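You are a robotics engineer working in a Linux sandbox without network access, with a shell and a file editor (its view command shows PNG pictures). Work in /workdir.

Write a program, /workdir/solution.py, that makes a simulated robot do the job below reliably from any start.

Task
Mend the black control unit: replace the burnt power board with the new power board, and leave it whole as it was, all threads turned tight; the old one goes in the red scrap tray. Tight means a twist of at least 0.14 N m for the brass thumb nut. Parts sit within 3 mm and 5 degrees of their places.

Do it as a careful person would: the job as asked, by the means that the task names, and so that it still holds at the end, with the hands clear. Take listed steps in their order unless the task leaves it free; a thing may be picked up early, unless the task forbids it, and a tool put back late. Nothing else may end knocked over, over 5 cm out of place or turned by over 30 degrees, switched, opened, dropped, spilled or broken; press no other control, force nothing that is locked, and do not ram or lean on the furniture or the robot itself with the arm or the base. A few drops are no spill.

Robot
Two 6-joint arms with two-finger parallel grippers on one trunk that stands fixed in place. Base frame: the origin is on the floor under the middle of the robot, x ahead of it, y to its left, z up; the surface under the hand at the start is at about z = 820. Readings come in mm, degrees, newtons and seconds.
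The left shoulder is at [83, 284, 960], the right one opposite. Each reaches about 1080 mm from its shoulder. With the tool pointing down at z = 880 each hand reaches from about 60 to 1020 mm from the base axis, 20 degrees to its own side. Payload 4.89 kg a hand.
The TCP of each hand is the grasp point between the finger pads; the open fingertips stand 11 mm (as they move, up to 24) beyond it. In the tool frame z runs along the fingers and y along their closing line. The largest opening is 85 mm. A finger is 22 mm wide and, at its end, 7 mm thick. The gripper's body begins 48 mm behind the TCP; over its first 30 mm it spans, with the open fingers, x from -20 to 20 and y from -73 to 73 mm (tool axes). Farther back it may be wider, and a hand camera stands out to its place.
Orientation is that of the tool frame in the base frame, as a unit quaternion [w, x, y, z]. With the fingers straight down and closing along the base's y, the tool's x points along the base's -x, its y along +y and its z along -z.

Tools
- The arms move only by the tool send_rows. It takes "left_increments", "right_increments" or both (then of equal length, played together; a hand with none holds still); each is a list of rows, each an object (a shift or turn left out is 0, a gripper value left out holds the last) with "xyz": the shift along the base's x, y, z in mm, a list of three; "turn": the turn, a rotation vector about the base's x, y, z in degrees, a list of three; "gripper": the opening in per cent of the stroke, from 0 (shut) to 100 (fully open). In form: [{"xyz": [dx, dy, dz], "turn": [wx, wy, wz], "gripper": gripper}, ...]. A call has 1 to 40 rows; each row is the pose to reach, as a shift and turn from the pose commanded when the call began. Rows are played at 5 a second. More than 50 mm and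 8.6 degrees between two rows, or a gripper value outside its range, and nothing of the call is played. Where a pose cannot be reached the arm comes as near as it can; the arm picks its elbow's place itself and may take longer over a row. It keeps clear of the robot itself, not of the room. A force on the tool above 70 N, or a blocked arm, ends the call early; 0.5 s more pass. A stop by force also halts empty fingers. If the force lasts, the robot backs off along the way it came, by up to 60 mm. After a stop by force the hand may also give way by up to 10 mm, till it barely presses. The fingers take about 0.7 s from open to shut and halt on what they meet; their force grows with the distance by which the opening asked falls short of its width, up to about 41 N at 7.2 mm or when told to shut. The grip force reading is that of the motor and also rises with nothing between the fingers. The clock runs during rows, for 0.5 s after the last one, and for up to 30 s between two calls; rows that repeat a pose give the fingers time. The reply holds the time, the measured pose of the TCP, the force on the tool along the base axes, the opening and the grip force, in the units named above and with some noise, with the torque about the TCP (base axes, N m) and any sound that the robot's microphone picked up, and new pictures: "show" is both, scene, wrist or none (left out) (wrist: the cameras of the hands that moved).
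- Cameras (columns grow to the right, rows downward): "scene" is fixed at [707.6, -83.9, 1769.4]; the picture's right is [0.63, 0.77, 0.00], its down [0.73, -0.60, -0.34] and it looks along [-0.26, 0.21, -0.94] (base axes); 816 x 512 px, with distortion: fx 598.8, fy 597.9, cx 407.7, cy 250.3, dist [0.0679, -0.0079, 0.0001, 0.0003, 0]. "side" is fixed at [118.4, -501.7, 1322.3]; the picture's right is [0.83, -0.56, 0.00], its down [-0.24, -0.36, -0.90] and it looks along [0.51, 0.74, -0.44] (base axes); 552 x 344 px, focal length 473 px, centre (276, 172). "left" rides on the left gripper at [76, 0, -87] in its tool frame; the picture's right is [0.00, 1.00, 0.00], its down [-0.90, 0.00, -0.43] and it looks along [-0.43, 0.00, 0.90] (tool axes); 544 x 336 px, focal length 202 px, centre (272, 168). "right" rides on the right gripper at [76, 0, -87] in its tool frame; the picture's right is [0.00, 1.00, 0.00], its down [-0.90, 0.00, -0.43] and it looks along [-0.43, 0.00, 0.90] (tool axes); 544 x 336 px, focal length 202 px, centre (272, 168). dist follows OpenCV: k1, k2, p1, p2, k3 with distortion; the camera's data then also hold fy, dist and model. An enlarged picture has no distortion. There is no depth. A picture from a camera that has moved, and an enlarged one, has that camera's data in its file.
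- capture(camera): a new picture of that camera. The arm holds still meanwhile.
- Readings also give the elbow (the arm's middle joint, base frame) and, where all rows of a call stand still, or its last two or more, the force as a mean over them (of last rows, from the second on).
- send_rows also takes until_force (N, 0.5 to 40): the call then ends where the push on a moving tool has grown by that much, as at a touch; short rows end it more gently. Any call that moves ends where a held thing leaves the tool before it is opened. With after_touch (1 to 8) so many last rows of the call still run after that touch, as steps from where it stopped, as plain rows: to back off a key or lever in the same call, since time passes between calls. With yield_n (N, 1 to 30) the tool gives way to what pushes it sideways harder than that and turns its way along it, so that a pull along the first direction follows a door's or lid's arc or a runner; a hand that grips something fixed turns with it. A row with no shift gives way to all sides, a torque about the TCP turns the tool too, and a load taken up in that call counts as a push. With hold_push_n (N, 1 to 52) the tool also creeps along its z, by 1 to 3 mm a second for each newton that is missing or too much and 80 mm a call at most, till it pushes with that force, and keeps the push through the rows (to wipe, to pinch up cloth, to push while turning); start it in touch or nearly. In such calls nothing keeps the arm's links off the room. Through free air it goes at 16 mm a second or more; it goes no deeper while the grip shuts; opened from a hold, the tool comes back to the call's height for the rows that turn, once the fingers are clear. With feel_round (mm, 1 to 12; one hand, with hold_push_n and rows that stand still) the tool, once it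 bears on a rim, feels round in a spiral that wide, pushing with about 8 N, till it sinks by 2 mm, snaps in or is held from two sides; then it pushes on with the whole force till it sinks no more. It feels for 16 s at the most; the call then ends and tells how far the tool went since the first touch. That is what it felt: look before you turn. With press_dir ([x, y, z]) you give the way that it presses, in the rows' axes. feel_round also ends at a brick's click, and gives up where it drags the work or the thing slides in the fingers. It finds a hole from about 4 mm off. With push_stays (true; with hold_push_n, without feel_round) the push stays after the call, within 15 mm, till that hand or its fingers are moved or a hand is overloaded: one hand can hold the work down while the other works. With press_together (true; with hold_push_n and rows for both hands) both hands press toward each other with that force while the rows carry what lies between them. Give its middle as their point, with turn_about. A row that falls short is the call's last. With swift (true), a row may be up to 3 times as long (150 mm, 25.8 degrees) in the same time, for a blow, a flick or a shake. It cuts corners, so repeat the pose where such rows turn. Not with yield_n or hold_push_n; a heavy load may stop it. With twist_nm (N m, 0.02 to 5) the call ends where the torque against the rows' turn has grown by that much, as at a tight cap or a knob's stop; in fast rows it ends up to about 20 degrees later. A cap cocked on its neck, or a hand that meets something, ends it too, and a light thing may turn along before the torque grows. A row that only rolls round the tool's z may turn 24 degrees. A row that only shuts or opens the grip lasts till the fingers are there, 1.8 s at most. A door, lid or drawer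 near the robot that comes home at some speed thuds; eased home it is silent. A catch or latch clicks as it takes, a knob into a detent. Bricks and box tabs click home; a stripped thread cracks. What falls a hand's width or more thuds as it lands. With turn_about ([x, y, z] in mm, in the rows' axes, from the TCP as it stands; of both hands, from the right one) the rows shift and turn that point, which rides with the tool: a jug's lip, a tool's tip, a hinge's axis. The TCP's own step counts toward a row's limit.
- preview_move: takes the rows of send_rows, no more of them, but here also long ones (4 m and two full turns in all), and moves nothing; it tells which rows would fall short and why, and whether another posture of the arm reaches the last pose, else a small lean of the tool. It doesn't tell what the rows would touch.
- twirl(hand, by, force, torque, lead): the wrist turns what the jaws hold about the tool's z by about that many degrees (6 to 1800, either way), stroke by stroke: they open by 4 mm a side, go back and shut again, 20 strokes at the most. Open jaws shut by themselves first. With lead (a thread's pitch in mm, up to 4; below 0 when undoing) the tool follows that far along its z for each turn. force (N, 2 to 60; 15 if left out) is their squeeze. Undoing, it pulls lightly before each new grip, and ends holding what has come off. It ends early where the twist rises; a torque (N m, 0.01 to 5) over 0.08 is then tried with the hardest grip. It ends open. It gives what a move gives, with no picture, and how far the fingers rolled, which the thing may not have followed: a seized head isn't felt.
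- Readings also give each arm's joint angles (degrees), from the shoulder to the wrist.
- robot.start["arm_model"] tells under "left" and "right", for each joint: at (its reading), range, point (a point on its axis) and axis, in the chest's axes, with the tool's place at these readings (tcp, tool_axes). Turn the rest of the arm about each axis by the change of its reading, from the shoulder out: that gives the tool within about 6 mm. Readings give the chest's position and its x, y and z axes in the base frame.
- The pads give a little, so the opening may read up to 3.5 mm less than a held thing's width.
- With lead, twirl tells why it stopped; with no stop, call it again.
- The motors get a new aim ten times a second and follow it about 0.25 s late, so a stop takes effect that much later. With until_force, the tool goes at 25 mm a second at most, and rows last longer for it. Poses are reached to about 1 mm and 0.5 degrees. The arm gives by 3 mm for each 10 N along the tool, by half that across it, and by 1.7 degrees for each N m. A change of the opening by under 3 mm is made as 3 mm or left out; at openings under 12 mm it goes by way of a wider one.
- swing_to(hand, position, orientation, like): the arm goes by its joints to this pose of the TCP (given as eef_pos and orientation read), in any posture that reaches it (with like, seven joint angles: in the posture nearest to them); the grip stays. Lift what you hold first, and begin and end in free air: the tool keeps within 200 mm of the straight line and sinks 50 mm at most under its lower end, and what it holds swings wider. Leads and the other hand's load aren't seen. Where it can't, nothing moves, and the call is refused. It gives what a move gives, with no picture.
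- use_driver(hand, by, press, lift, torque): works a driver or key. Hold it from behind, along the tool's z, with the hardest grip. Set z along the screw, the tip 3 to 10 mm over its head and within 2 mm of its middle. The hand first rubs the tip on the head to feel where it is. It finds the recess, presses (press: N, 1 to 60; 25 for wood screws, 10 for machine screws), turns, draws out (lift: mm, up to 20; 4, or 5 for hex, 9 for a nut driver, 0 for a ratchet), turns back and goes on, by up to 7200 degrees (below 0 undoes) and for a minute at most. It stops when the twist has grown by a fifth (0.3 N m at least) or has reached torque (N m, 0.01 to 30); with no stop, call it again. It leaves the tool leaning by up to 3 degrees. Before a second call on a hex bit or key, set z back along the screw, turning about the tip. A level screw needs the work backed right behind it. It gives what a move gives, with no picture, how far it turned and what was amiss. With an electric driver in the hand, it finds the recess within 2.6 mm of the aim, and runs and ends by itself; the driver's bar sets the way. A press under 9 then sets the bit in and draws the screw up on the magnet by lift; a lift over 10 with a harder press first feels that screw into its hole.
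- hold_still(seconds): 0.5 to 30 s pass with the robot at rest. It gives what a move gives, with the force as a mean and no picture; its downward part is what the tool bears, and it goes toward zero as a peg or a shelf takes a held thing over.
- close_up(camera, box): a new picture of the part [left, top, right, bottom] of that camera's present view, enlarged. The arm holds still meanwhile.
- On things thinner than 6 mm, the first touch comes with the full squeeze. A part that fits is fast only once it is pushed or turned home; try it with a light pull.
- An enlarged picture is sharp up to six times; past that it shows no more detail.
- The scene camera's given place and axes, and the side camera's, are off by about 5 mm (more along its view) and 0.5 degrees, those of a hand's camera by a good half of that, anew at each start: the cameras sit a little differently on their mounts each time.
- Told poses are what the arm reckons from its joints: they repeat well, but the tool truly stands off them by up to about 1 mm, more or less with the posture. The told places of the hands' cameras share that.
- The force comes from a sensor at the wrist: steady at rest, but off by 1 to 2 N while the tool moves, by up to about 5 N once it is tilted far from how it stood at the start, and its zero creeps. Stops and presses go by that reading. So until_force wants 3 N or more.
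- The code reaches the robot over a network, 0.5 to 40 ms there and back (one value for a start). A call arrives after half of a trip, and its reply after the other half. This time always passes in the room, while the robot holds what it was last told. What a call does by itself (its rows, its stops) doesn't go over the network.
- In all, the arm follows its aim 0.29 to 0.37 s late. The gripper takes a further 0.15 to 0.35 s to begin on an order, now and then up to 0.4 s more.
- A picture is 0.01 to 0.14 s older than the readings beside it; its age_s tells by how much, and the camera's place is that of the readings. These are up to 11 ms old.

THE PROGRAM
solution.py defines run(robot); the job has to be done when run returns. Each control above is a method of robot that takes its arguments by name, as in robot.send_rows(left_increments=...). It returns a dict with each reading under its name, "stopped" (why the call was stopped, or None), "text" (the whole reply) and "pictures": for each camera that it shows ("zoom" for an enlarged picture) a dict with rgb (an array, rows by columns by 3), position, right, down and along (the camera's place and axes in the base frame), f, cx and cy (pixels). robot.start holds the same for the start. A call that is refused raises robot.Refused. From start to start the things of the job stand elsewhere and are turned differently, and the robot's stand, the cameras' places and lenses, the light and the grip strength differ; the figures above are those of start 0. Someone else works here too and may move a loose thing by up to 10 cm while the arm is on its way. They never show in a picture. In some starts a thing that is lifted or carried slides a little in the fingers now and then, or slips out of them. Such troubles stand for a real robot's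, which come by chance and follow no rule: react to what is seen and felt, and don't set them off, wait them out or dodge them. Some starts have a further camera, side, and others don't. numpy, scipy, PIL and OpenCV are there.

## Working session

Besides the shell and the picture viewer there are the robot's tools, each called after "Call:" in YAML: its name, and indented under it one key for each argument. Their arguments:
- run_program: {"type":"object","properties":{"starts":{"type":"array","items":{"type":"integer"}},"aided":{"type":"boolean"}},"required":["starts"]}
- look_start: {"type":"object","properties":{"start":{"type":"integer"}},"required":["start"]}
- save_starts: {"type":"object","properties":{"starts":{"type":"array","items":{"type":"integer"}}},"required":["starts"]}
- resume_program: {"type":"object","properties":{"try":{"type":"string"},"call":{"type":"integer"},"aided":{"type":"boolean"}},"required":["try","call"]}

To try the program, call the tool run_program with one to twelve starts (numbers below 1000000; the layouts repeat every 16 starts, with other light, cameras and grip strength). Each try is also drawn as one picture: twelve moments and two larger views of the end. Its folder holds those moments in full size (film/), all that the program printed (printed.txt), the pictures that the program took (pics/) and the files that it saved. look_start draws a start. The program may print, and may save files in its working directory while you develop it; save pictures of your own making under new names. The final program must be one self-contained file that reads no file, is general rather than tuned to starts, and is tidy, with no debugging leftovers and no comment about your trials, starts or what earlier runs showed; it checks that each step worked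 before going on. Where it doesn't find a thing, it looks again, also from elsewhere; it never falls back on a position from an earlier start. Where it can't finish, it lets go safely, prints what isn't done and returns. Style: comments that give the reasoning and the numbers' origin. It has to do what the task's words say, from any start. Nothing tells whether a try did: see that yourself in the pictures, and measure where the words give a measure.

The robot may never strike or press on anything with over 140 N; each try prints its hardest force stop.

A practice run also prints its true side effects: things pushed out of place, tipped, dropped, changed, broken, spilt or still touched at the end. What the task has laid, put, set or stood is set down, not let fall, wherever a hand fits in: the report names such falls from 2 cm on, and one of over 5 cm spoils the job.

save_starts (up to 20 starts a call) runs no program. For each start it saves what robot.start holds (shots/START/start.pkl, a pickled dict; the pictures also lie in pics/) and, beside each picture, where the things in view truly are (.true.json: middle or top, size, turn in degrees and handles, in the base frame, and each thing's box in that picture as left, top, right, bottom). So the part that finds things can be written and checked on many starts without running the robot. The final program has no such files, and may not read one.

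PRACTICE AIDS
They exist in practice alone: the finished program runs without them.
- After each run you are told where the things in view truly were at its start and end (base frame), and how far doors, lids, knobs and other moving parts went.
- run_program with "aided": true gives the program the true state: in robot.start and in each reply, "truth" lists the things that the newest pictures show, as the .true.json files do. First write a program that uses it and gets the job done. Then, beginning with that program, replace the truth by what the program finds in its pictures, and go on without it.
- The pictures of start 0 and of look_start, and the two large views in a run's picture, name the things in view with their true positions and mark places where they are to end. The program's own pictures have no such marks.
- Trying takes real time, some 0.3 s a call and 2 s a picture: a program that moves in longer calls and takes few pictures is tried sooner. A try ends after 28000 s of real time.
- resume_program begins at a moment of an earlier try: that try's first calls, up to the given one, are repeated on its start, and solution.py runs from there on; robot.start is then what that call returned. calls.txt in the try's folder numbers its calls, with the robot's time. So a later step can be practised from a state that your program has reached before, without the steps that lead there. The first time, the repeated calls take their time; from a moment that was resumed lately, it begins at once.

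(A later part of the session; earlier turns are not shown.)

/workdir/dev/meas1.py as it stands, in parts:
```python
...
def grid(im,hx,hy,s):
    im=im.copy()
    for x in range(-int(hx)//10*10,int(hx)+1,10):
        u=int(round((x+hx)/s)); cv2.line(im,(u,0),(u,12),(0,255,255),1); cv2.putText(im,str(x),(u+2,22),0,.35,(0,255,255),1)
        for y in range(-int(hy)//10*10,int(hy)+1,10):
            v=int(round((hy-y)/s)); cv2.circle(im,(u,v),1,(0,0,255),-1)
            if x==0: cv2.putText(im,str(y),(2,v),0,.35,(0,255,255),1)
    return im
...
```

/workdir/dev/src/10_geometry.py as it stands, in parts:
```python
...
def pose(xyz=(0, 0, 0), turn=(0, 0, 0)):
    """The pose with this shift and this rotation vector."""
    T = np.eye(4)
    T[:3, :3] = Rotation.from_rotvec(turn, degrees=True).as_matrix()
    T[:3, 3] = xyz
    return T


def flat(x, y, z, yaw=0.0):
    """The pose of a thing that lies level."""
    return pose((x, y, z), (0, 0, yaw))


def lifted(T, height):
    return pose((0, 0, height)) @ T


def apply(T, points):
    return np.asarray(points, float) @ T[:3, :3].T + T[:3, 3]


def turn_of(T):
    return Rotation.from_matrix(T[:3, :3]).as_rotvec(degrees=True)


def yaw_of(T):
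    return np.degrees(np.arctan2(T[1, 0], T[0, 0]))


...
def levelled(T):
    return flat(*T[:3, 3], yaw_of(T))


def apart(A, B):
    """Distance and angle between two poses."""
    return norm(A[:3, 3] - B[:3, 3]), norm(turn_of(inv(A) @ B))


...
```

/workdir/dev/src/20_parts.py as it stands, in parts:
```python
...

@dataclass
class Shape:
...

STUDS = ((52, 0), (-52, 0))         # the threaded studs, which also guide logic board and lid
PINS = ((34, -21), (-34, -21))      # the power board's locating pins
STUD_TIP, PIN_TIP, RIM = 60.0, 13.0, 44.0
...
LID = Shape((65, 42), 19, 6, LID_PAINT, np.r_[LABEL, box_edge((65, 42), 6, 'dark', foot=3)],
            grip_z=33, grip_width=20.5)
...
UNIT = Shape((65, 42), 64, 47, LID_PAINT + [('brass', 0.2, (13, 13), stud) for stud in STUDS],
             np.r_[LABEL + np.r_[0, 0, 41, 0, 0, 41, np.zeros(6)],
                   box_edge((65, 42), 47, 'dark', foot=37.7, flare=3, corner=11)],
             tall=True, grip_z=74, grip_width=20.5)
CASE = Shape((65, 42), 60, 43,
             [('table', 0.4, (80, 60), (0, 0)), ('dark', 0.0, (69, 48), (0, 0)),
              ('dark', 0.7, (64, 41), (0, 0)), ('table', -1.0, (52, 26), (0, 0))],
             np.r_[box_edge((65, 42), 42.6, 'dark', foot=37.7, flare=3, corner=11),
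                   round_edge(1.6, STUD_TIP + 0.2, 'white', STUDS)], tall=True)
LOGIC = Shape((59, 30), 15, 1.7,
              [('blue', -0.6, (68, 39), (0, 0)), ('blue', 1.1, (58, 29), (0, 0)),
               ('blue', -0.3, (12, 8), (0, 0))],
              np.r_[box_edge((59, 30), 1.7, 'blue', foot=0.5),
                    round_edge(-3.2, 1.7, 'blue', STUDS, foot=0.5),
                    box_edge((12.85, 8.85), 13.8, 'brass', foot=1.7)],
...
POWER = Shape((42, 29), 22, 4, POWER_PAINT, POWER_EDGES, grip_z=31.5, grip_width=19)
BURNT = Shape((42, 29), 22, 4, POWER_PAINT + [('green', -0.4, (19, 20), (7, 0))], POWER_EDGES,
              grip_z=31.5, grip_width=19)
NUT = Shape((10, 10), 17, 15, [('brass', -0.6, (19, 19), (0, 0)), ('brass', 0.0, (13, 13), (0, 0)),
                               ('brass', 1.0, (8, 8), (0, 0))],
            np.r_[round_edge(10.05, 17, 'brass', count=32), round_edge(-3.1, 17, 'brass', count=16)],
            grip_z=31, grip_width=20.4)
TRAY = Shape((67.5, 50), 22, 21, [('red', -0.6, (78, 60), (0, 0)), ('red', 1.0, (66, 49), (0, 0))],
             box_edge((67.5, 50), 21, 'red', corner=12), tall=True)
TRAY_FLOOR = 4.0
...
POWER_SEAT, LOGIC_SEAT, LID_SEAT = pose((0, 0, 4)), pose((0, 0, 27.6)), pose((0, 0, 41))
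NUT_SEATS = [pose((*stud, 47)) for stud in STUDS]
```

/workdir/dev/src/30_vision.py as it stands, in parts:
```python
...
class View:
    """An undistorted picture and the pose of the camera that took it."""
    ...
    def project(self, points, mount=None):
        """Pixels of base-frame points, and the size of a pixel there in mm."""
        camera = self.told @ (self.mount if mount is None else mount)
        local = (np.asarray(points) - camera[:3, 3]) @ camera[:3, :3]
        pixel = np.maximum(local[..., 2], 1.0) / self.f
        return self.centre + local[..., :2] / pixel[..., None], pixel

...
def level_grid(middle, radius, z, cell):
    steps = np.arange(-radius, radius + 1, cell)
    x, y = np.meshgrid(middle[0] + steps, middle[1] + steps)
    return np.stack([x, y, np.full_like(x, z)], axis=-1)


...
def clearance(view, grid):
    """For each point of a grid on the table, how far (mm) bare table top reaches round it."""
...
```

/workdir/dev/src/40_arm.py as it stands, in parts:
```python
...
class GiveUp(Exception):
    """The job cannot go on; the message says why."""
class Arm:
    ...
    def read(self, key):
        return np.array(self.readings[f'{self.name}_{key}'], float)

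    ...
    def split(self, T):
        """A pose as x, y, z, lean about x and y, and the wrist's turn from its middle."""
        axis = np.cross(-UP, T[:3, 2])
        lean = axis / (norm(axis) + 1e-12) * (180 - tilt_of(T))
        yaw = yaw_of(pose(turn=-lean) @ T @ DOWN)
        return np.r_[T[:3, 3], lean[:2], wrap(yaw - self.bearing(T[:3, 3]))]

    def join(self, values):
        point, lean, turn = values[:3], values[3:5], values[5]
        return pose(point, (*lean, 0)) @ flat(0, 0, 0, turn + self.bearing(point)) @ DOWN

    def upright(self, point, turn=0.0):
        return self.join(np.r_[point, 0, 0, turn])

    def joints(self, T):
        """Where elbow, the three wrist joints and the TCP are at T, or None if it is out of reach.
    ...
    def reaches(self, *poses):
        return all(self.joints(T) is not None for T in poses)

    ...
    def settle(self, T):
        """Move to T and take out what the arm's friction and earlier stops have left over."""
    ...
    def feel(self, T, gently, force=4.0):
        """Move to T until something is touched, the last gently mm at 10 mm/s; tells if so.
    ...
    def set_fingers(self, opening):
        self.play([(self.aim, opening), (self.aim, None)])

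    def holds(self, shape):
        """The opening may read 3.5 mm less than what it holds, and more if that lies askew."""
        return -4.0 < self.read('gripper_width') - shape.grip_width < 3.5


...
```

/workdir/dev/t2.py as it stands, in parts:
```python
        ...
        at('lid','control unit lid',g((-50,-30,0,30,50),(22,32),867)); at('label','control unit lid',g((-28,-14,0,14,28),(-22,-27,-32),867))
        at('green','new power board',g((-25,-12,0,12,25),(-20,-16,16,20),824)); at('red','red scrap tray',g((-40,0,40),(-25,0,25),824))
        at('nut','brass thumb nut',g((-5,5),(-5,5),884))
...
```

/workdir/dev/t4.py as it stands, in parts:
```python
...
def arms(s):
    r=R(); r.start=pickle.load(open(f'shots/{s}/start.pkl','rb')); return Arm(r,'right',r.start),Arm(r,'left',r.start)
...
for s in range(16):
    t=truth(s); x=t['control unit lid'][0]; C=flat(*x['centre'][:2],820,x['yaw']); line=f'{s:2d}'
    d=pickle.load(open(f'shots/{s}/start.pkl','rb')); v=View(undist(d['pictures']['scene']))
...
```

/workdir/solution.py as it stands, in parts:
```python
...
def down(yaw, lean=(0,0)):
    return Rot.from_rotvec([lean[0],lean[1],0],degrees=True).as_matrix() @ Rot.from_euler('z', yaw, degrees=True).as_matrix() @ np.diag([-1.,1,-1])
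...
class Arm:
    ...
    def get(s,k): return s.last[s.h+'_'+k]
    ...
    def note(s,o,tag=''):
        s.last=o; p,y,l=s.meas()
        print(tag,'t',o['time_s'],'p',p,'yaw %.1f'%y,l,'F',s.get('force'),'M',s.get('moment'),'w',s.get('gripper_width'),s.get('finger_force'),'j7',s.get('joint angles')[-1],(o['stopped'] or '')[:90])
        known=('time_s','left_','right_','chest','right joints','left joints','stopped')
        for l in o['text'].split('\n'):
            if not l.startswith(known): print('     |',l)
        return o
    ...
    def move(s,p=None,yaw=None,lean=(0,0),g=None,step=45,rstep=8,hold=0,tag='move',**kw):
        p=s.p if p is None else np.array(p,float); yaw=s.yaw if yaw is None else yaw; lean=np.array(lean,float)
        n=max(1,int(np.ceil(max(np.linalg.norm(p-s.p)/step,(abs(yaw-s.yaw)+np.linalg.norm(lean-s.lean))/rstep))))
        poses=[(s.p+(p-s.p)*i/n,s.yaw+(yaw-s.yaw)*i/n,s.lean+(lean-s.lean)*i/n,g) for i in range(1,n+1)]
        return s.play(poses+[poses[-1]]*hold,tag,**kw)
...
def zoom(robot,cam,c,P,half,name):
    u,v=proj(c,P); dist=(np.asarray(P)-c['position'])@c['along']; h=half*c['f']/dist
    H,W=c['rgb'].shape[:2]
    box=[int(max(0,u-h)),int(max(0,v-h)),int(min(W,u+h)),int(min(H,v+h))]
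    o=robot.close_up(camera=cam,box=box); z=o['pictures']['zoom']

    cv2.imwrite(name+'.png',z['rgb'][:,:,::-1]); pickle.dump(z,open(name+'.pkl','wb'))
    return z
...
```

View /workdir/dev/a.png

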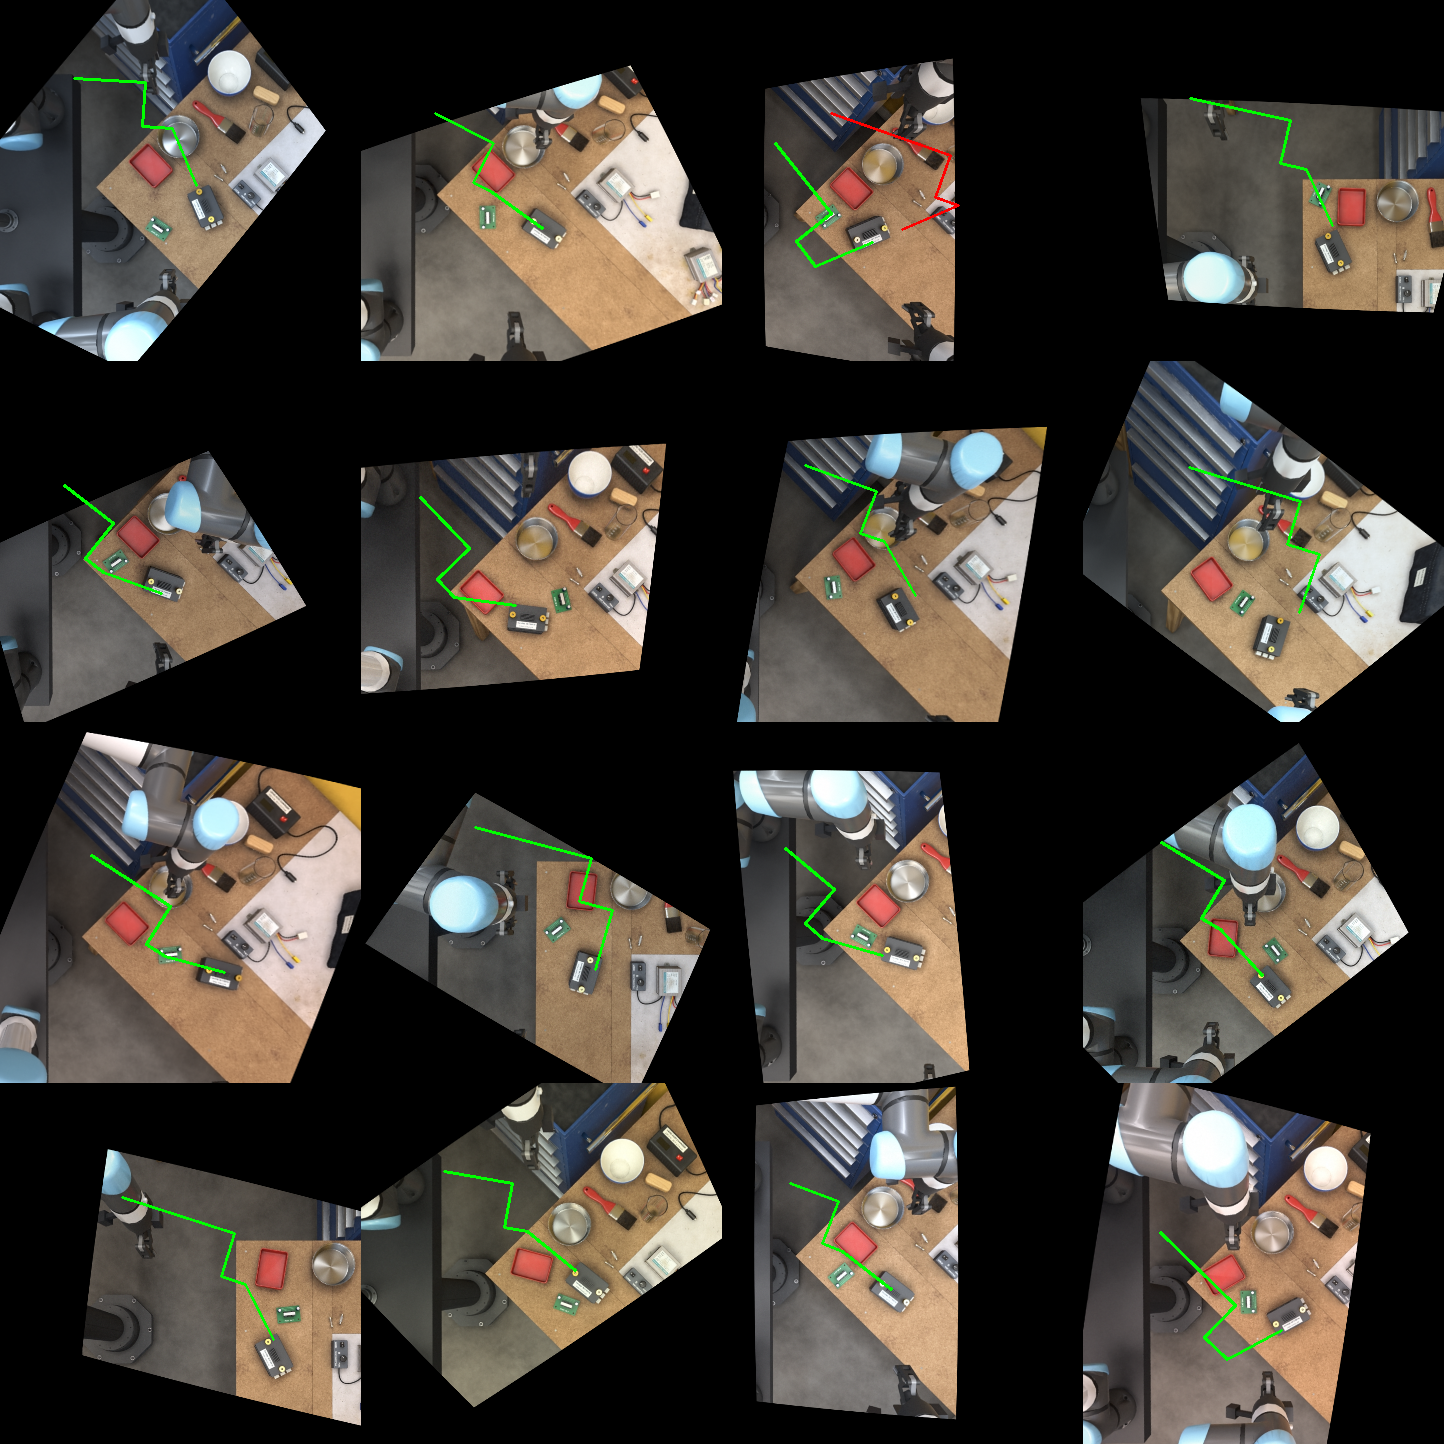

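```bash
cd /workdir; df -h . | tail -1; cat > dev/src/50_eyes.py <<'EOF'


# ----------------------------------------------------------------------------
# Keeping track of the things on the bench.
# ----------------------------------------------------------------------------

TRANSIT = 112.0         # TCP over the table at which a held part clears the unit's nuts by 15 mm
SURE = 0.5              # agreement from which a fit counts; fingers and tall parts hide the rest
LEVEL_SLACK = (5, 5, 0.2, 0.05, 0.05, 5)    # a part that lies flat on a known support
FREE_SLACK = (5, 5, 6, 5, 5, 5)             # one that may lie on anything
HELD_SLACK = (4, 1.5, 2, 1, 4, 1)           # the pads let a part slide and tip only in their plane


@dataclass(eq=False)
class Thing:
    name: str
    shape: Shape
    at: np.ndarray = None       # its pose when last seen


class Bench:
    """The robot, the things of the job and the ways to find them."""

    def __init__(self, robot):
        self.robot = robot
        readings = dict(robot.start)
        self.arms = {name: Arm(robot, name, readings) for name in ('right', 'left')}
        self.hand, self.helper = self.arms.values()     # the one that works, the one that holds
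        self.fixed_cameras = [name for name in ('scene', 'side') if name in robot.start['pictures']]
        self.level = 820.0      # the stated height of the table, until it has been measured
        self.case = Thing('control unit', UNIT)
        self.new = Thing('new power board', POWER)
        self.tray = Thing('scrap tray', TRAY)
        self.lid = Thing('lid', LID)
        self.logic = Thing('logic board', LOGIC)
        self.burnt = Thing('burnt power board', BURNT)
        self.nuts = [Thing('first thumb nut', NUT), Thing('second thumb nut', NUT)]
        self.things = [self.case, self.new, self.tray, self.lid, self.logic, self.burnt, *self.nuts]
        self.grid = level_grid((650, 0), 600, self.level, 3.0)
        self.room = np.zeros(self.grid.shape[:2])       # the bare table round each grid point

    def hover(self, T, height=TRANSIT):
        return lifted(T, max(0.0, self.level + height - T[2, 3]))

    def rest_pose(self, arm):
        """High in front of its own shoulder, an arm is out of the other's way and of the cameras'."""
        return arm.upright(arm.base + (340, 0, 210))

    def rise(self, arm):
        if arm.aim[2, 3] < self.level + TRANSIT - 3:
            arm.move(self.hover(arm.aim), step=25)

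    def rest(self, arm):
        if apart(arm.aim, self.rest_pose(arm))[0] > 10:
            self.rise(arm)
            arm.move(self.rest_pose(arm))

    def travel(self, arm, T, opening=None):
        """Bring a hand over T, above all things, with the other arm out of the way."""
        self.rest(self.helper if arm is self.hand else self.hand)
        self.rise(arm)
        arm.move(self.hover(T), opening)

    def view(self, camera, shape=None, T=None, margin=12):
        """A new picture: a close-up of a part at T, or all that the camera sees. None if T is out of it."""
        frame = View(self.robot.start['pictures'][camera])
        if camera in self.arms:
            arm = self.arms[camera]
            frame.told, frame.mount = arm.tool @ arm.lens, arm.mount
        size = np.array(frame.rgb.shape[1::-1])
        low, high = np.zeros(2), size
        if shape:
            x, y = np.add(shape.half, margin)
            corners = list(itertools.product((-x, x), (-y, y), (shape.face, shape.height)))
            uv = frame.project(apply(T, corners))[0]
            middle = (uv.min(axis=0) + uv.max(axis=0)) / 2
            if not frame.holds(middle):
                return None
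            half = np.maximum(uv.max(axis=0) - middle, size / 12)    # sharp up to six times
            low, high = np.maximum(middle - half, 0), np.minimum(middle + half, size)
        reply = self.robot.close_up(camera=camera, box=[int(edge) for edge in (*low, *high)])
        return View(reply['pictures']['zoom'], frame.mount)

    def confirm(self, camera, thing, guess=None):
        """Look closely for a thing at a guess, or where it was; if it is there, note its pose."""
        guess = thing.at if guess is None else guess
        view = self.view(camera, thing.shape, guess)
        if view is None:
            return False
        # Of the two ways round, the last known one holds unless the other fits clearly better.
        turned = guess @ flat(0, 0, 0, 180)
        if thing.at is not None and apart(turned, thing.at)[1] < apart(guess, thing.at)[1]:
            guess, turned = turned, guess
        for slack in (LEVEL_SLACK, FREE_SLACK):
            T, score = fit([view], thing.shape, guess, slack, 6)
            if thing.shape in (POWER, BURNT):
                other, other_score = fit([view], thing.shape, T @ flat(0, 0, 0, 180), slack, 3)
                if other_score > score + 0.05:
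                    T, score = other, other_score
            if score > SURE + (0.1 if slack is LEVEL_SLACK else 0):
                thing.at = T
                return True
        return False

    def sight(self, camera, thing, radius):
        """Seek a thing in a camera's whole view, within radius of where it was."""
        view = self.view(camera)
        if thing.at is None:
            middle, heights = (700, 0), [self.level]
        else:
            # A part that slipped may lie on the table, in the case or on its rim.
            middle, heights = thing.at[:2, 3], [thing.at[2, 3]]
            if thing not in (self.case, self.tray):
                heights += [z for z in self.level + np.array([0, 22, RIM]) if abs(z - heights[0]) > 6]
        twins = [other.at for other in self.things if other is not thing and other.at is not None
                 and other.shape.half == thing.shape.half and thing.shape in (NUT, POWER, BURNT)]
        guesses = sum((seek(view, thing.shape, middle, radius, z) for z in heights), [])
        guesses = [T for _, T in sorted(guesses, key=lambda guess: -guess[0])
                   if all(norm((T - twin)[:2, 3]) > thing.shape.half[1] * 1.5 for twin in twins)]
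        for guess in guesses[:4]:
            # Colours do not tell which way round the open case and the logic board lie.
            if thing.shape in (CASE, LOGIC) and apart(guess, thing.at)[1] > 90:
                guess = guess @ flat(0, 0, 0, 180)
            if self.confirm(camera, thing, guess):
                return True
        return False

    def search(self, thing):
        """Seek a thing with every camera and from several places."""
        if any(self.sight(camera, thing, 500) for camera in self.fixed_cameras):
            return
        places = [(550, -200), (750, -150), (650, 50), (450, 50)]
        if thing.at is not None:
            places.insert(0, thing.at[:2, 3])
        for place in places:
            for turn in (0, 110, -110):
                self.travel(self.hand, self.lookout(place, turn), OPEN)
                if self.sight(self.hand.name, thing, 500):
                    return
        self.rest(self.hand)
        if not any(self.sight(camera, thing, 500) for camera in self.fixed_cameras):
            raise GiveUp(f'the {thing.name} is nowhere to be seen')

    def lookout(self, place, turn, height=210):
        """A pose high over a place, or as near to that as the hand reaches."""
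        point = np.r_[place[:2], self.level + height]
        while not self.hand.reaches(self.hand.upright(point, turn)):
            way = self.hand.base + (500, 0, 0) - point
            point[:2] += 10 * way[:2] / norm(way[:2])
        return self.hand.upright(point, turn)

    def find(self, thing, vantage):
        """Make sure of a thing's pose from close by; vantage gives the arm and its pose for that.

        Things may have been moved or have fallen, so this ends only when the thing
        is seen where the hand was sent for it.
        """
        for _ in range(5):
            arm, T = vantage()
            self.travel(arm, T, OPEN)
            expected = thing.at
            if not (self.confirm(arm.name, thing) or self.sight(arm.name, thing, 130)):
                self.search(thing)
            elif max(apart(expected, thing.at)) < 12:
                return
        raise GiveUp(f'the {thing.name} cannot be seen clearly')

    def survey(self):
        """Find the things, chart the bare table and calibrate the working hand's camera."""
        self.rest(self.helper)
        for thing in (self.case, self.new, self.tray):
            self.search(thing)
        hand, case = self.hand, self.case
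        # From near the unit, its size in the picture gives the table's height within a few mm.
        self.find(case, lambda: (hand, self.lookout(case.at[:, 3], -120)))
        views = []
        for height, turn in ((210, -120), (210, 0), (210, 120),
                             (TRANSIT, 120), (TRANSIT, 0), (TRANSIT, -120)):
            self.travel(hand, self.lookout(case.at[:, 3], turn, height))
            views.append(self.view(hand.name, UNIT, case.at))
            if height > TRANSIT:
                self.room = np.maximum(self.room, clearance(self.view(hand.name), self.grid))
        # Only the true mount makes the unit stand at one place in all these views.
        case.at, score = fit(views, UNIT, flat(*case.at[:2, 3], self.level, yaw_of(case.at)),
                             LEVEL_SLACK, 8, calibrate=True)
        if score < SURE:
            raise GiveUp('the hand camera could not be calibrated')
        hand.mount = views[0].mount
        self.room = np.maximum(self.room, clearance(self.view('scene'), self.grid))

    def spots(self, thing):
        """Poses on bare table for a thing, the handiest first."""
        radius = max(norm(thing.shape.half), 35)    # a nut needs room for the fingers
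        room = self.room.copy()
        for other in self.things:
            if other is not thing and other.at is not None:
                distance = norm(self.grid[..., :2] - other.at[:2, 3], axis=-1)
                room = np.minimum(room, distance - max(norm(other.shape.half), 25))
        # Near the unit, but gladly a little farther if that is well away from edges and clutter.
        cost = norm(self.grid - self.case.at[:3, 3], axis=-1) - 1.5 * np.minimum(self.room, 110)
        cost[room < radius + 10] = np.inf
        while np.isfinite(cost.min()):
            point = self.grid[np.unravel_index(cost.argmin(), cost.shape)]
            cost[norm(self.grid - point, axis=-1) < 20] = np.inf
            yield [flat(*point[:2], self.level, yaw) for yaw in range(0, 360, 20)]
EOF
cat > dev/src/60_handling.py <<'EOF'


# ----------------------------------------------------------------------------
# Picking up, carrying and putting down.
# ----------------------------------------------------------------------------

class Slipped(Exception):
    """A part is not, or no longer, in the fingers."""


def grip_pose(shape, turn=0.0, lean=0.0):
    """The tool's pose in the frame of a part that it holds.

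    It leans about the fingers' closing line, through the middle of their rounded ends;
    a positive lean brings the camera up.
    """
    height = shape.grip_z - 13 + 5 * abs(np.sin(np.radians(lean)))
    return flat(0, 0, height, turn) @ pose(turn=(0, lean, 0)) @ pose((0, 0, 13)) @ DOWN


@dataclass
class Plan:
    arm: Arm
    grip: np.ndarray
    goal: np.ndarray


class Handling(Bench):

    def plan(self, thing, start, goals, exact=False):
        """How to bring a thing from start to one of the goals, or None.

        Exact work is done upright by the calibrated hand. Otherwise a far place is reached
        by the other arm or by leaning: up to 25 degrees with the camera low, beyond which
        it would no longer clear the unit, and up to 30 between the studs.
        """
        leans = [0] if exact else [0, 12, -12, 20, -20, 25, -25, 30]
        if not exact and norm((start - self.case.at)[:2, 3]) > 60:
            leans.append(40)
        turns = range(0, 360, 30) if thing.shape is NUT else (0, 180)
        for lean, arm in itertools.product(leans, [self.hand] if exact else [self.hand, self.helper]):
            options = []
            for grip in (grip_pose(thing.shape, turn, lean) for turn in turns):
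                if not arm.reaches(start @ grip, self.hover(start @ grip)):
                    continue
                now, first = arm.split(arm.aim)[5], arm.split(start @ grip)[5]
                for goal in goals:
                    last = arm.split(goal @ grip)[5]
                    # Little rolling, and well within the wrist's range.
                    cost = abs(first - now) + abs(last - first) + 10 * max(0, abs(last) - 150)
                    options.append((cost, Plan(arm, grip, goal)))
            for _, plan in sorted(options, key=lambda option: option[0]):
                if arm.reaches(plan.goal @ plan.grip, self.hover(plan.goal @ plan.grip)):
                    return plan
        return None

    def parking(self, thing, then=None, exact=True):
        """A plan that takes a thing to bare table, from where it can go on to the goals then."""
        for goals in itertools.islice(self.spots(thing), 80):
            if then is not None:
                goals = [goal for goal in goals if self.plan(thing, goal, then, exact)]
            elif not self.hand.reaches(self.hover(self.hand.upright(goals[0][:3, 3]), TRANSIT + 15)):
                continue
            plan = goals and self.plan(thing, thing.at, goals)
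            if plan:
                return plan
        raise GiveUp(f'there is no bare place within reach for the {thing.name}')

    def grasp(self, arm, thing, grip):
        """Close the fingers on a thing that has just been found."""
        T = thing.at @ grip
        # 6 mm of room on either side; a nut's neighbours, the lid's fins, allow no more.
        width = thing.shape.grip_width if abs(grip[1, 1]) > 0.5 or thing.shape is NUT else 26
        arm.move(self.hover(T), width + 11.5)
        above = lifted(T, 18)       # the fingertips are still over the thing's top
        if arm.aim[2, 3] > above[2, 3] + 3:
            arm.feel(above, 0)
        if arm.feel(T, 8) or apart(arm.tool, T)[0] > 3:
            self.rise(arm)
            raise Slipped(f'something was in the way of the fingers at the {thing.name}')
        self.unloaded = arm.read('force')[2]
        arm.set_fingers(0)
        self.held = (arm, thing)
        self.grip = inv(thing.at) @ arm.tool
        self.check_hold()

    def check_hold(self):
        """Every part's grip is 18 to 26 mm wide; the reading may be 3.5 mm under that."""
        arm, thing = self.held
        if not 14 < arm.read('gripper_width') < 30:
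            self.held = None
            if arm.aim[2, 3] < self.level + TRANSIT - 3:
                arm.set_fingers(max(32, arm.read('gripper_width') + 6))
            self.rise(arm)
            raise Slipped(f'the {thing.name} is not in the fingers')
        thing.at = arm.tool @ inv(self.grip)

    def lift(self):
        """Draw the held part straight up, slowly while studs or pins still guide it."""
        arm, thing = self.held
        arm.move(lifted(arm.aim, min(35, self.level + TRANSIT - arm.aim[2, 3])), step=6)
        self.check_hold()
        self.rise(arm)
        self.check_hold()

    def carry(self, T):
        """Bring the hand over T; if the part falls on the way, its pose tells where to look for it."""
        arm, thing = self.held
        try:
            self.travel(arm, T)
        finally:
            self.check_hold()

    def regard(self):
        """Measure how the held part sits in the fingers now: it may have slid."""
        arm, thing = self.held
        view = self.view(arm.name, thing.shape, arm.tool @ inv(self.grip))
        tool = view.told @ inv(arm.lens)
        guess = tool @ inv(self.grip)
        # The pads' plane, to which the slack refers, is the tool's x and z.
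        slack = np.r_[abs(self.grip[:3, :3]) @ HELD_SLACK[:3], abs(self.grip[:3, :3]) @ HELD_SLACK[3:]]
        for reach in (4, 10):
            T, score = fit([view], thing.shape, guess, slack, reach)
            if score > 0.3:         # the fingers hide up to half of it
                self.grip = inv(T) @ tool
                return True
        return False

    def lower(self, goal, entry):
        """Lower the held part onto goal, slowly from entry mm over it; returns how high it stopped."""
        arm, thing = self.held
        T = goal @ self.grip
        start = lifted(T, min(entry + 5, self.level + TRANSIT - T[2, 3]))
        arm.move(self.hover(T))
        if arm.aim[2, 3] > start[2, 3] + 12 and arm.feel(lifted(start, 4), 0):
            return (arm.tool - T)[2, 3]
        arm.settle(start)
        arm.feel(lifted(T, -4), entry + 9)
        self.check_hold()
        return (arm.tool - T)[2, 3]

    def release(self):
        arm, thing = self.held
        thing.at = arm.tool @ inv(self.grip)
        arm.set_fingers(arm.read('gripper_width') + 12)
        self.held = None
        self.rise(arm)

    def set_down(self, plan):
        """Set the held part down on the table or in the tray."""
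        arm, thing = self.held
        self.carry(plan.goal @ plan.grip)
        self.regard()
        height = self.lower(plan.goal, 3)
        if abs(height) > 5:
            self.rise(arm)
            raise GiveUp(f'the {thing.name} could not be set down')
        self.release()
        thing.at = plan.goal
        self.find(thing, lambda: (arm, arm.aim))

    def fetch(self, thing, planner):
        """Find a thing, plan its way and pick it up; returns the plan."""
        plans = []

        def vantage():
            plans.append(planner())
            return plans[-1].arm, thing.at @ plans[-1].grip

        self.find(thing, vantage)
        self.grasp(plans[-1].arm, thing, plans[-1].grip)
        self.lift()
        return plans[-1]

    def retry(self, step, *arguments):
        """Do a step again, from finding its part on, if that part got away."""
        for attempt in range(5):
            try:
                return step(*arguments)
            except Slipped as slip:
                print(f'Trying again: {slip}.')
                reason = slip
        raise GiveUp(reason)

    def park(self, thing):
        self.set_down(self.fetch(thing, lambda: self.parking(thing)))

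    def take(self, thing, goals, exact):
        """Pick a thing up so that it can be brought to one of the goals; returns the plan.

        If no single grip serves both places, it is first set down nearer.
        """
        for _ in range(3):
            plan = self.fetch(thing, lambda: self.plan(thing, thing.at, goals, exact)
                              or self.parking(thing, goals, exact))
            if any(plan.goal is goal for goal in goals):
                return plan
            self.set_down(plan)
        raise GiveUp(f'the {thing.name} cannot be brought to its place')
EOF
cat > dev/src/70_repair.py <<'EOF'


# ----------------------------------------------------------------------------
# The repair.
# ----------------------------------------------------------------------------

PITCH = 1.0                                 # of the studs' thread
STROKE = 2 * WRIST_TURN / 360 * PITCH       # a nut's travel in one full turn of the wrist


class Repair(Handling):

    def find_case(self, turn=None):
        """Look at the case from straight above, with the hand in line with it."""
        def vantage():
            options = [self.case.at @ flat(0, 0, TRANSIT, end) @ DOWN for end in (0, 180)]
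            now = self.hand.split(self.hand.aim)[5] if turn is None else turn
            options.sort(key=lambda T: (not self.hand.reaches(T), abs(self.hand.split(T)[5] - now)))
            return self.hand, options[0]

        self.find(self.case, vantage)

    def rolls(self, point, start, end, rise=0.0, per_row=23.8):
        """Steps that roll the upright hand about a point, from one turn of the wrist to another."""
        shares = np.linspace(0, 1, int(np.ceil(abs(end - start) / per_row)) + 1)[1:]
        return [(self.hand.upright(point + UP * rise * s, start + (end - start) * s), None)
                for s in shares]

    def unscrew(self, nut, seat):
        """Turn a nut off its stud and leave it in the fingers."""
        hand = self.hand
        self.find(self.case, lambda: (hand, hand.upright((self.case.at @ seat)[:3, 3], -WRIST_TURN)))
        nut.at = self.case.at @ seat
        point = nut.at[:3, 3] + UP * NUT.grip_z
        self.grasp(hand, nut, inv(nut.at) @ hand.upright(point, -WRIST_TURN))
        for stroke in range(12):
            steps = []
            if stroke:
                here = hand.upright(point, WRIST_TURN)
                steps = [(here, None), (here, 31)] + self.rolls(point, WRIST_TURN, -WRIST_TURN)
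                steps.append((steps[-1][0], 16))
            steps += self.rolls(point, -WRIST_TURN, WRIST_TURN, STROKE)
            point = point + UP * STROKE
            # A nut that is still on the thread holds against 2 mm of lift with about 4 N.
            hand.play(steps + [(hand.upright(point + 2 * UP, WRIST_TURN), None)] * 3)
            if hand.read('force')[2] > self.unloaded - 1.6:
                hand.set_fingers(0)
                return self.lift()
        raise GiveUp(f'the {nut.name} does not come off')

    def remove_nut(self, nut, seat):
        self.unscrew(nut, seat)
        self.set_down(self.parking(nut))

    def remove_lid(self):
        self.lid.at = self.case.at @ LID_SEAT
        self.park(self.lid)
        self.case.shape = CASE

    def holding_down(self):
        """Poses for the hand that draws the logic board and for the one that holds the case down.

        The helper comes in along the case, leaning by 50 degrees so that the two hands clear
        each other, and rests a fingertip on either long rim.
        """
        options = []
        for end, turn in itertools.product((0, 180), (180, 90, 270)):
            hold = self.case.at @ flat(0, 0, 0, end) @ pose((-48, 0, RIM + 19), (0, -50, 0)) @ DOWN
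            grip = grip_pose(LOGIC, end + turn)
            chains = self.helper.joints(hold), self.hand.joints(self.case.at @ LOGIC_SEAT @ grip)
            if chains[0] is not None and chains[1] is not None:
                room = gap(chains[0][:4], chains[1])
                options.append((min(room, 160) + 10 * (turn == 180), grip, hold))
        if not options:
            raise GiveUp('the second hand cannot reach the case to hold it down')
        return max(options, key=lambda option: option[0])[1:]

    def remove_logic(self):
        """The logic board is a push fit, which holds more than the case weighs."""
        hand, helper, logic = self.hand, self.helper, self.logic
        self.find(self.case, lambda: (hand, self.case.at @ LOGIC_SEAT @ self.holding_down()[0]))
        logic.at = self.case.at @ LOGIC_SEAT
        grip, hold = self.holding_down()
        self.grasp(hand, logic, grip)
        away = lifted(hold @ pose((0, 0, -70)), 25)
        helper.move(away, 74)       # 74 mm puts the pads' middles over the rims
        helper.settle(lifted(hold, 8))
        if not helper.feel(lifted(hold, -6), 14):
            raise GiveUp('the second hand missed the rim')
        helper.play([(lifted(helper.aim, -depth), None) for depth in (1.5, 3, 3)])
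        hand.play([(lifted(hand.aim, height), None) for height in (1, 2, 3, 4, 5, 6, 6, 6)], until_force=25)
        helper.move(lifted(hold, 12), step=4)
        helper.move(away)
        self.rest(helper)
        self.lift()
        self.set_down(self.parking(logic))

    def scrap(self):
        self.find_case()
        self.burnt.at = self.case.at @ POWER_SEAT
        self.find(self.tray, lambda: (self.hand, self.lookout(self.tray.at[:, 3], 0, 150)))
        goals = [self.tray.at @ flat(0, 0, TRAY_FLOOR, end + yaw) for end in (0, 180) for yaw in (0, -18, 18)]
        self.set_down(self.take(self.burnt, goals, False))

    def insert(self, thing, seat, entry):
        hand = self.hand
        turns = range(0, 360, 15) if thing.shape is NUT else [0]
        plan = self.take(thing, [self.case.at @ seat @ flat(0, 0, 0, turn) for turn in turns], True)
        seat = inv(self.case.at) @ plan.goal
        T = plan.goal @ plan.grip
        was = self.case.at
        if thing.shape is not NUT:
            side = np.sign((inv(T) @ hand.aim)[1, 3])
            self.carry(T @ pose((0, side * 110, 0)))
            self.confirm(hand.name, self.case)
            print('beside', show(was), show(self.case.at))
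            self.case.at = was
        self.carry(T)
        self.regard()
        height = self.lower(self.case.at @ seat, entry)
        print('inserted', thing.name, height)
        return height

    def fit_power(self):
        self.find_case()
        self.insert(self.new, POWER_SEAT, PIN_TIP - 4)
        self.release()

    def fit_logic(self):
        self.find_case()
        self.insert(self.logic, LOGIC_SEAT, STUD_TIP - 27)
        for i in range(8):
            reply = self.hand.play([(lifted(self.hand.aim, -1), None)] * 3)
            if 'click' in reply['text']:
                break
        self.release()

    def fit_lid(self):
        self.find_case()
        self.insert(self.lid, LID_SEAT, STUD_TIP - 41)
        self.release()
        self.case.shape = UNIT

    def fit_nut(self, nut, seat):
        hand = self.hand
        self.find_case()
        self.insert(nut, seat, STUD_TIP - 47)
        raise GiveUp('so far')

    def run(self):
        self.survey()
        for nut, seat in zip(self.nuts, NUT_SEATS):
            self.remove_nut(nut, seat)
        self.remove_lid()
        self.remove_logic()
        self.scrap()
        self.fit_power()
        self.fit_logic()
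        self.fit_lid()
        for nut, seat in zip(self.nuts, NUT_SEATS):
            self.fit_nut(nut, seat)


def run(robot):
    try:
        Repair(robot).run()
    except (GiveUp, Slipped) as reason:
        print('Not done:', reason)
EOF
cat > dev/debug.py <<'EOF'


# ---- development wrapper ----
import pickle as _pk, sys as _sys, time as _tm, traceback as _tb
np.set_printoptions(precision=2, suppress=True, linewidth=200)
_log = open('log.txt', 'w'); _n = dict(call=0, pic=0); _fits = []
def show(T): return np.r_[T[:3, 3], yaw_of(T), turn_of(inv(levelled(T)) @ T)[:2]]
def LOG(*a): print(*a, file=_log, flush=True)
def _who():
    names = [f.name for f in _tb.extract_stack()[:-2] if not f.name.startswith(('_', '<')) and f.name not in ('run', 'play', 'main')]
    return '.'.join(names[-3:])
class _Robot:
    def __init__(s, r): s._r = r; s.start = r.start; s.Refused = r.Refused
    def __getattr__(s, k):
        def call(**kw):
            o = getattr(s._r, k)(**kw); _n['call'] += 1
            if k == 'close_up': _n['pic'] = _n['call']; o['pictures']['zoom']['call'] = _n['call']
            return o
        return call
_play = Arm.play
def play(self, steps, **o):
    r = _play(self, steps, **o); e = inv(steps[-1][0]) @ self.tool
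    extra = [l for l in r['text'].split('\n') if not l.startswith(('time_s', 'left_', 'right_', 'chest', 'right joints', 'left joints', 'stopped', 'truth'))]
    LOG('%3d t%.1f %s %s n%d' % (_n['call'], r['time_s'], self.name[0], _who(), len(steps)), self.split(self.tool).round(1), 'e', (self.tool - steps[-1][0])[:3, 3].round(1), round(norm(turn_of(e)), 2),
        'F', self.read('force'), 'Mz', self.read('moment')[2], 'w', self.read('gripper_width'), (r['stopped'] or '')[:60], ' '.join(extra)[:120])
    return r
Arm.play = play
_vi = View.__init__
def _init(self, p, mount=np.eye(4)): _vi(self, p, mount); self.call = p.get('call')
View.__init__ = _init
_fit = fit
def fit(views, shape, guess, slack, reach, calibrate=False):
    m0 = views[0].mount
    T, q = _fit(views, shape, guess, slack, reach, calibrate)
    name = [k for k, v in globals().items() if v is shape and k.isupper()][0]
    LOG('      fit', views[0].call, _who(), name, 'q %.2f' % q, show(T), 'd', show(inv(guess) @ T), *((views[0].mount[:3, 3], turn_of(views[0].mount)) if calibrate else ()))
    _fits.append(dict(calls=[v.call for v in views], shape=name, guess=guess, slack=slack, reach=reach, T=T, q=q, mount=views[0].mount, m0=m0, who=_who()))
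    _pk.dump(_fits, open('fits.pkl', 'wb'))
    return T, q
_seek = seek
def seek(view, shape, middle, radius, z):
    r = _seek(view, shape, middle, radius, z); LOG('      seek', view.call, z, [(round(float(s), 2), show(T)[[0, 1, 3]]) for s, T in r]); return r
_run = run
def run(robot):
    t = _tm.time(); _run(_Robot(robot)); LOG('wall', _tm.time() - t)
EOF
sed -i 's/^@dataclass$/@dataclass(eq=False)/' dev/src/20_parts.py
cat > dev/build.sh <<'EOF'
cd /workdir; cat dev/src/*.py > dev/final.py; if [ "$1" = final ]; then cp dev/final.py solution.py; else cat dev/final.py dev/debug.py $1 > solution.py; fi; python -c "import solution" && wc -l solution.py
EOF
sh dev/build.sh
```

```text
/dev/vda        252G  1.7G   80G   3% /
1137 solution.py
```

Call:
run_program:
  starts: [0,1,15]

```text
start 0: the program ran to its end; ended at 445 s after 244 calls; force stops 0; side effects: ctl nut1 is still touched; picture: runs/014_start0/film.png
truly, at the start (base frame, mm): control unit case middle [671.0, 37.0, 850.0], turned -67.0 degrees; new power board middle [493.0, -34.0, 831.0], turned -34.0 degrees; control unit lid middle [668.0, 43.0, 870.0], turned -67.0 degrees; brass thumb nut middle [647.0, 91.0, 875.0], turned -67.0 degrees; brass thumb nut middle [689.0, -5.0, 875.0], turned -67.0 degrees; ctl scrap top [469.0, 194.0, 824.0], turned -47.0 degrees; steel parts dish middle [573.0, 290.0, 841.0], turned -45.0 degrees; soft paint brush middle [714.0, 361.0, 828.0], turned -37.0 degrees; red scrap tray middle [469.0, 194.0, 831.0], turned -47.0 degrees; wash bowl middle [753.0, 499.0, 854.0], turned -45.0 degrees; smoky glass fuse middle [734.0, 186.0, 825.0], turned -59.0 degrees; clear glass fuse middle [716.0, 153.0, 825.0], turned -33.0 degrees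; lab beaker middle [863.0, 340.0, 867.0], turned -45.0 degrees; power lock switch middle [795.0, 115.0, 853.0], turned to -13.0 degrees (shut -13.0, open 13.0); scrubbing brush middle [887.0, 442.0, 837.0], turned -25.0 degrees
truly, at the end (base frame, mm): control unit case middle [670.0, 35.0, 850.0], turned -66.0 degrees; new power board middle [667.0, 40.0, 835.0], turned -66.0 degrees; control unit lid middle [667.0, 41.0, 870.0], turned -66.0 degrees; blue logic board middle [667.0, 41.0, 854.0], turned -66.0 degrees; brass thumb nut middle [549.0, 72.0, 828.0], turned 90.0 degrees; brass thumb nut middle [688.0, -10.0, 888.0], turned 83.0 degrees; burnt power board middle [468.0, 193.0, 835.0], turned -47.0 degrees; ctl scrap top [469.0, 194.0, 824.0], turned -47.0 degrees; power lock switch middle [795.0, 115.0, 853.0], turned to -13.0 degrees (shut -13.0, open 13.0); throttle knob middle [829.0, 80.0, 860.0], turned to 0.0 degrees (shut 0.0, open 230.0); test throttle box middle [817.0, 89.0, 834.0], turned -45.0 degrees; clear glass fuse middle [716.0, 153.0, 825.0], turned -33.0 degrees; smoky glass fuse middle [734.0, 186.0, 825.0], turned -59.0 degrees; throttle lead middle [905.0, 54.0, 827.0]; spare motor controller middle [905.0, 156.0, 838.0], turned -45.0 degrees; spare blue output wire middle [966.0, 67.0, 828.0]
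truly, parts that move: power lock switch turns from -13 (shut) to 13 (open) degrees: -13 at the start, -13 to -13 on the way, -13 at the end; throttle knob turns from 0 (shut) to 230 (open) degrees: 0 at the start, 0 to 0 on the way, 0 at the end
beside [667.74  40.68 820.05 -66.06  -0.    -0.02] [667.95  41.   820.18 -66.03   0.01  -0.01]
inserted new power board 1.6032812820961908
beside [667.63  40.81 820.16 -66.08   0.    -0.02] [667.82  40.68 820.19 -66.05   0.02  -0.02]
inserted logic board 1.8583498635140359
beside [667.73  40.61 820.28 -66.06   0.01  -0.01] [669.14  41.01 820.35 -67.37   0.    -0.01]
inserted lid 0.12492562211548375
inserted first thumb nut 11.261217993094078
Not done: so far

start 1: the program ran to its end; ended at 434 s after 244 calls; force stops 0; side effects: ctl nut1 is still touched; picture: runs/014_start1/film.png
truly, at the start (base frame, mm): control unit case middle [650.0, -72.0, 850.0], turned -35.0 degrees; new power board middle [447.0, -32.0, 831.0], turned 91.0 degrees; control unit lid middle [645.0, -69.0, 870.0], turned -35.0 degrees; brass thumb nut middle [602.0, -39.0, 875.0], turned -35.0 degrees; brass thumb nut middle [687.0, -98.0, 875.0], turned -35.0 degrees; ctl scrap top [467.0, 134.0, 824.0], turned -45.0 degrees; steel parts dish middle [573.0, 219.0, 841.0], turned -45.0 degrees; soft paint brush middle [714.0, 290.0, 828.0], turned -37.0 degrees; red scrap tray middle [467.0, 134.0, 831.0], turned -45.0 degrees; smoky glass fuse middle [735.0, 115.0, 825.0], turned -59.0 degrees; clear glass fuse middle [716.0, 82.0, 825.0], turned -33.0 degrees; wash bowl middle [753.0, 428.0, 854.0], turned -45.0 degrees; lab beaker middle [863.0, 269.0, 867.0], turned -45.0 degrees; power lock switch middle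 [795.0, 44.0, 853.0], turned to -13.0 degrees (shut -13.0, open 13.0); throttle knob middle [829.0, 9.0, 860.0], turned to 0.0 degrees (shut 0.0, open 230.0); scrubbing brush middle [887.0, 371.0, 837.0], turned -25.0 degrees
truly, at the end (base frame, mm): control unit case middle [649.0, -70.0, 850.0], turned -34.0 degrees; new power board middle [644.0, -67.0, 835.0], turned -34.0 degrees; control unit lid middle [644.0, -66.0, 870.0], turned -34.0 degrees; brass thumb nut middle [543.0, 15.0, 828.0], turned 127.0 degrees; brass thumb nut middle [687.0, -96.0, 880.0], turned 107.0 degrees; burnt power board middle [467.0, 134.0, 835.0], turned -27.0 degrees; ctl scrap top [467.0, 134.0, 824.0], turned -45.0 degrees; throttle knob middle [829.0, 9.0, 860.0], turned to 0.0 degrees (shut 0.0, open 230.0); power lock switch middle [795.0, 44.0, 853.0], turned to -13.0 degrees (shut -13.0, open 13.0); test throttle box middle [817.0, 18.0, 834.0], turned -45.0 degrees; clear glass fuse middle [716.0, 82.0, 825.0], turned -33.0 degrees; smoky glass fuse middle [735.0, 115.0, 825.0], turned -59.0 degrees; throttle lead middle [905.0, -17.0, 827.0]; spare motor controller middle [905.0, 85.0, 838.0], turned -45.0 degrees; spare blue output wire middle [966.0, -4.0, 828.0]; red scrap tray middle [467.0, 134.0, 831.0], turned -45.0 degrees
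truly, parts that move: power lock switch turns from -13 (shut) to 13 (open) degrees: -13 at the start, -13 to -13 on the way, -13 at the end; throttle knob turns from 0 (shut) to 230 (open) degrees: 0 at the start, 0 to 0 on the way, 0 at the end
beside [644.14 -66.66 820.27 -33.97   0.     0.01] [643.98 -66.94 820.24 -34.05   0.01   0.02]
inserted new power board 0.802201134885081
beside [643.93 -66.77 820.12 -34.     0.     0.01] [643.95 -67.15 820.2  -33.94  -0.01   0.  ]
inserted logic board 2.804405155077575
beside [644.09 -66.68 820.15 -33.91   0.01   0.  ] [643.95 -66.61 820.14 -33.97   0.02   0.01]
inserted lid -0.009756498548767922
inserted first thumb nut 3.995695725375299
Not done: so far

start 15: the program ran to its end; ended at 256 s after 113 calls; force stops 0; side effects: ctl logic is still touched; picture: runs/014_start15/film.png
truly, at the start (base frame, mm): control unit case middle [704.0, -73.0, 850.0], turned 28.0 degrees; new power board middle [558.0, -24.0, 831.0], turned -88.0 degrees; control unit lid middle [699.0, -76.0, 870.0], turned 28.0 degrees; brass thumb nut middle [653.0, -101.0, 875.0], turned 28.0 degrees; brass thumb nut middle [745.0, -51.0, 875.0], turned 28.0 degrees; ctl scrap top [467.0, 73.0, 824.0], turned -150.0 degrees; steel parts dish middle [643.0, 219.0, 841.0], turned -45.0 degrees; red scrap tray middle [467.0, 73.0, 831.0], turned -150.0 degrees; clear glass fuse middle [787.0, 82.0, 825.0], turned -33.0 degrees; smoky glass fuse middle [805.0, 115.0, 825.0], turned -59.0 degrees; soft paint brush middle [785.0, 290.0, 828.0], turned -37.0 degrees
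truly, at the end (base frame, mm): control unit case middle [705.0, -72.0, 850.0], turned 30.0 degrees; new power board middle [558.0, -24.0, 831.0], turned -88.0 degrees; control unit lid middle [875.0, -150.0, 829.0], turned 20.0 degrees; blue logic board middle [699.0, -75.0, 854.0], turned 30.0 degrees; brass thumb nut middle [668.0, 78.0, 828.0], turned 164.0 degrees; brass thumb nut middle [767.0, -222.0, 828.0], turned 151.0 degrees; burnt power board middle [699.0, -75.0, 835.0], turned 30.0 degrees; ctl scrap top [467.0, 73.0, 824.0], turned -150.0 degrees; clear glass fuse middle [787.0, 82.0, 825.0], turned -33.0 degrees; power lock switch middle [866.0, 44.0, 853.0], turned to -13.0 degrees (shut -13.0, open 13.0); test throttle box middle [887.0, 18.0, 834.0], turned -45.0 degrees; throttle knob middle [900.0, 9.0, 860.0], turned to 0.0 degrees (shut 0.0, open 230.0); smoky glass fuse middle [805.0, 115.0, 825.0], turned -59.0 degrees; red scrap tray middle [467.0, 73.0, 831.0], turned -150.0 degrees; throttle lead middle [976.0, -17.0, 827.0]; steel parts dish middle [643.0, 219.0, 841.0], turned -45.0 degrees
truly, parts that move: power lock switch turns from -13 (shut) to 13 (open) degrees: -13 at the start, -13 to -13 on the way, -13 at the end; throttle knob turns from 0 (shut) to 230 (open) degrees: 0 at the start, 0 to 0 on the way, 0 at the end
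Not done: the left arm did not get where it was sent (None)
```

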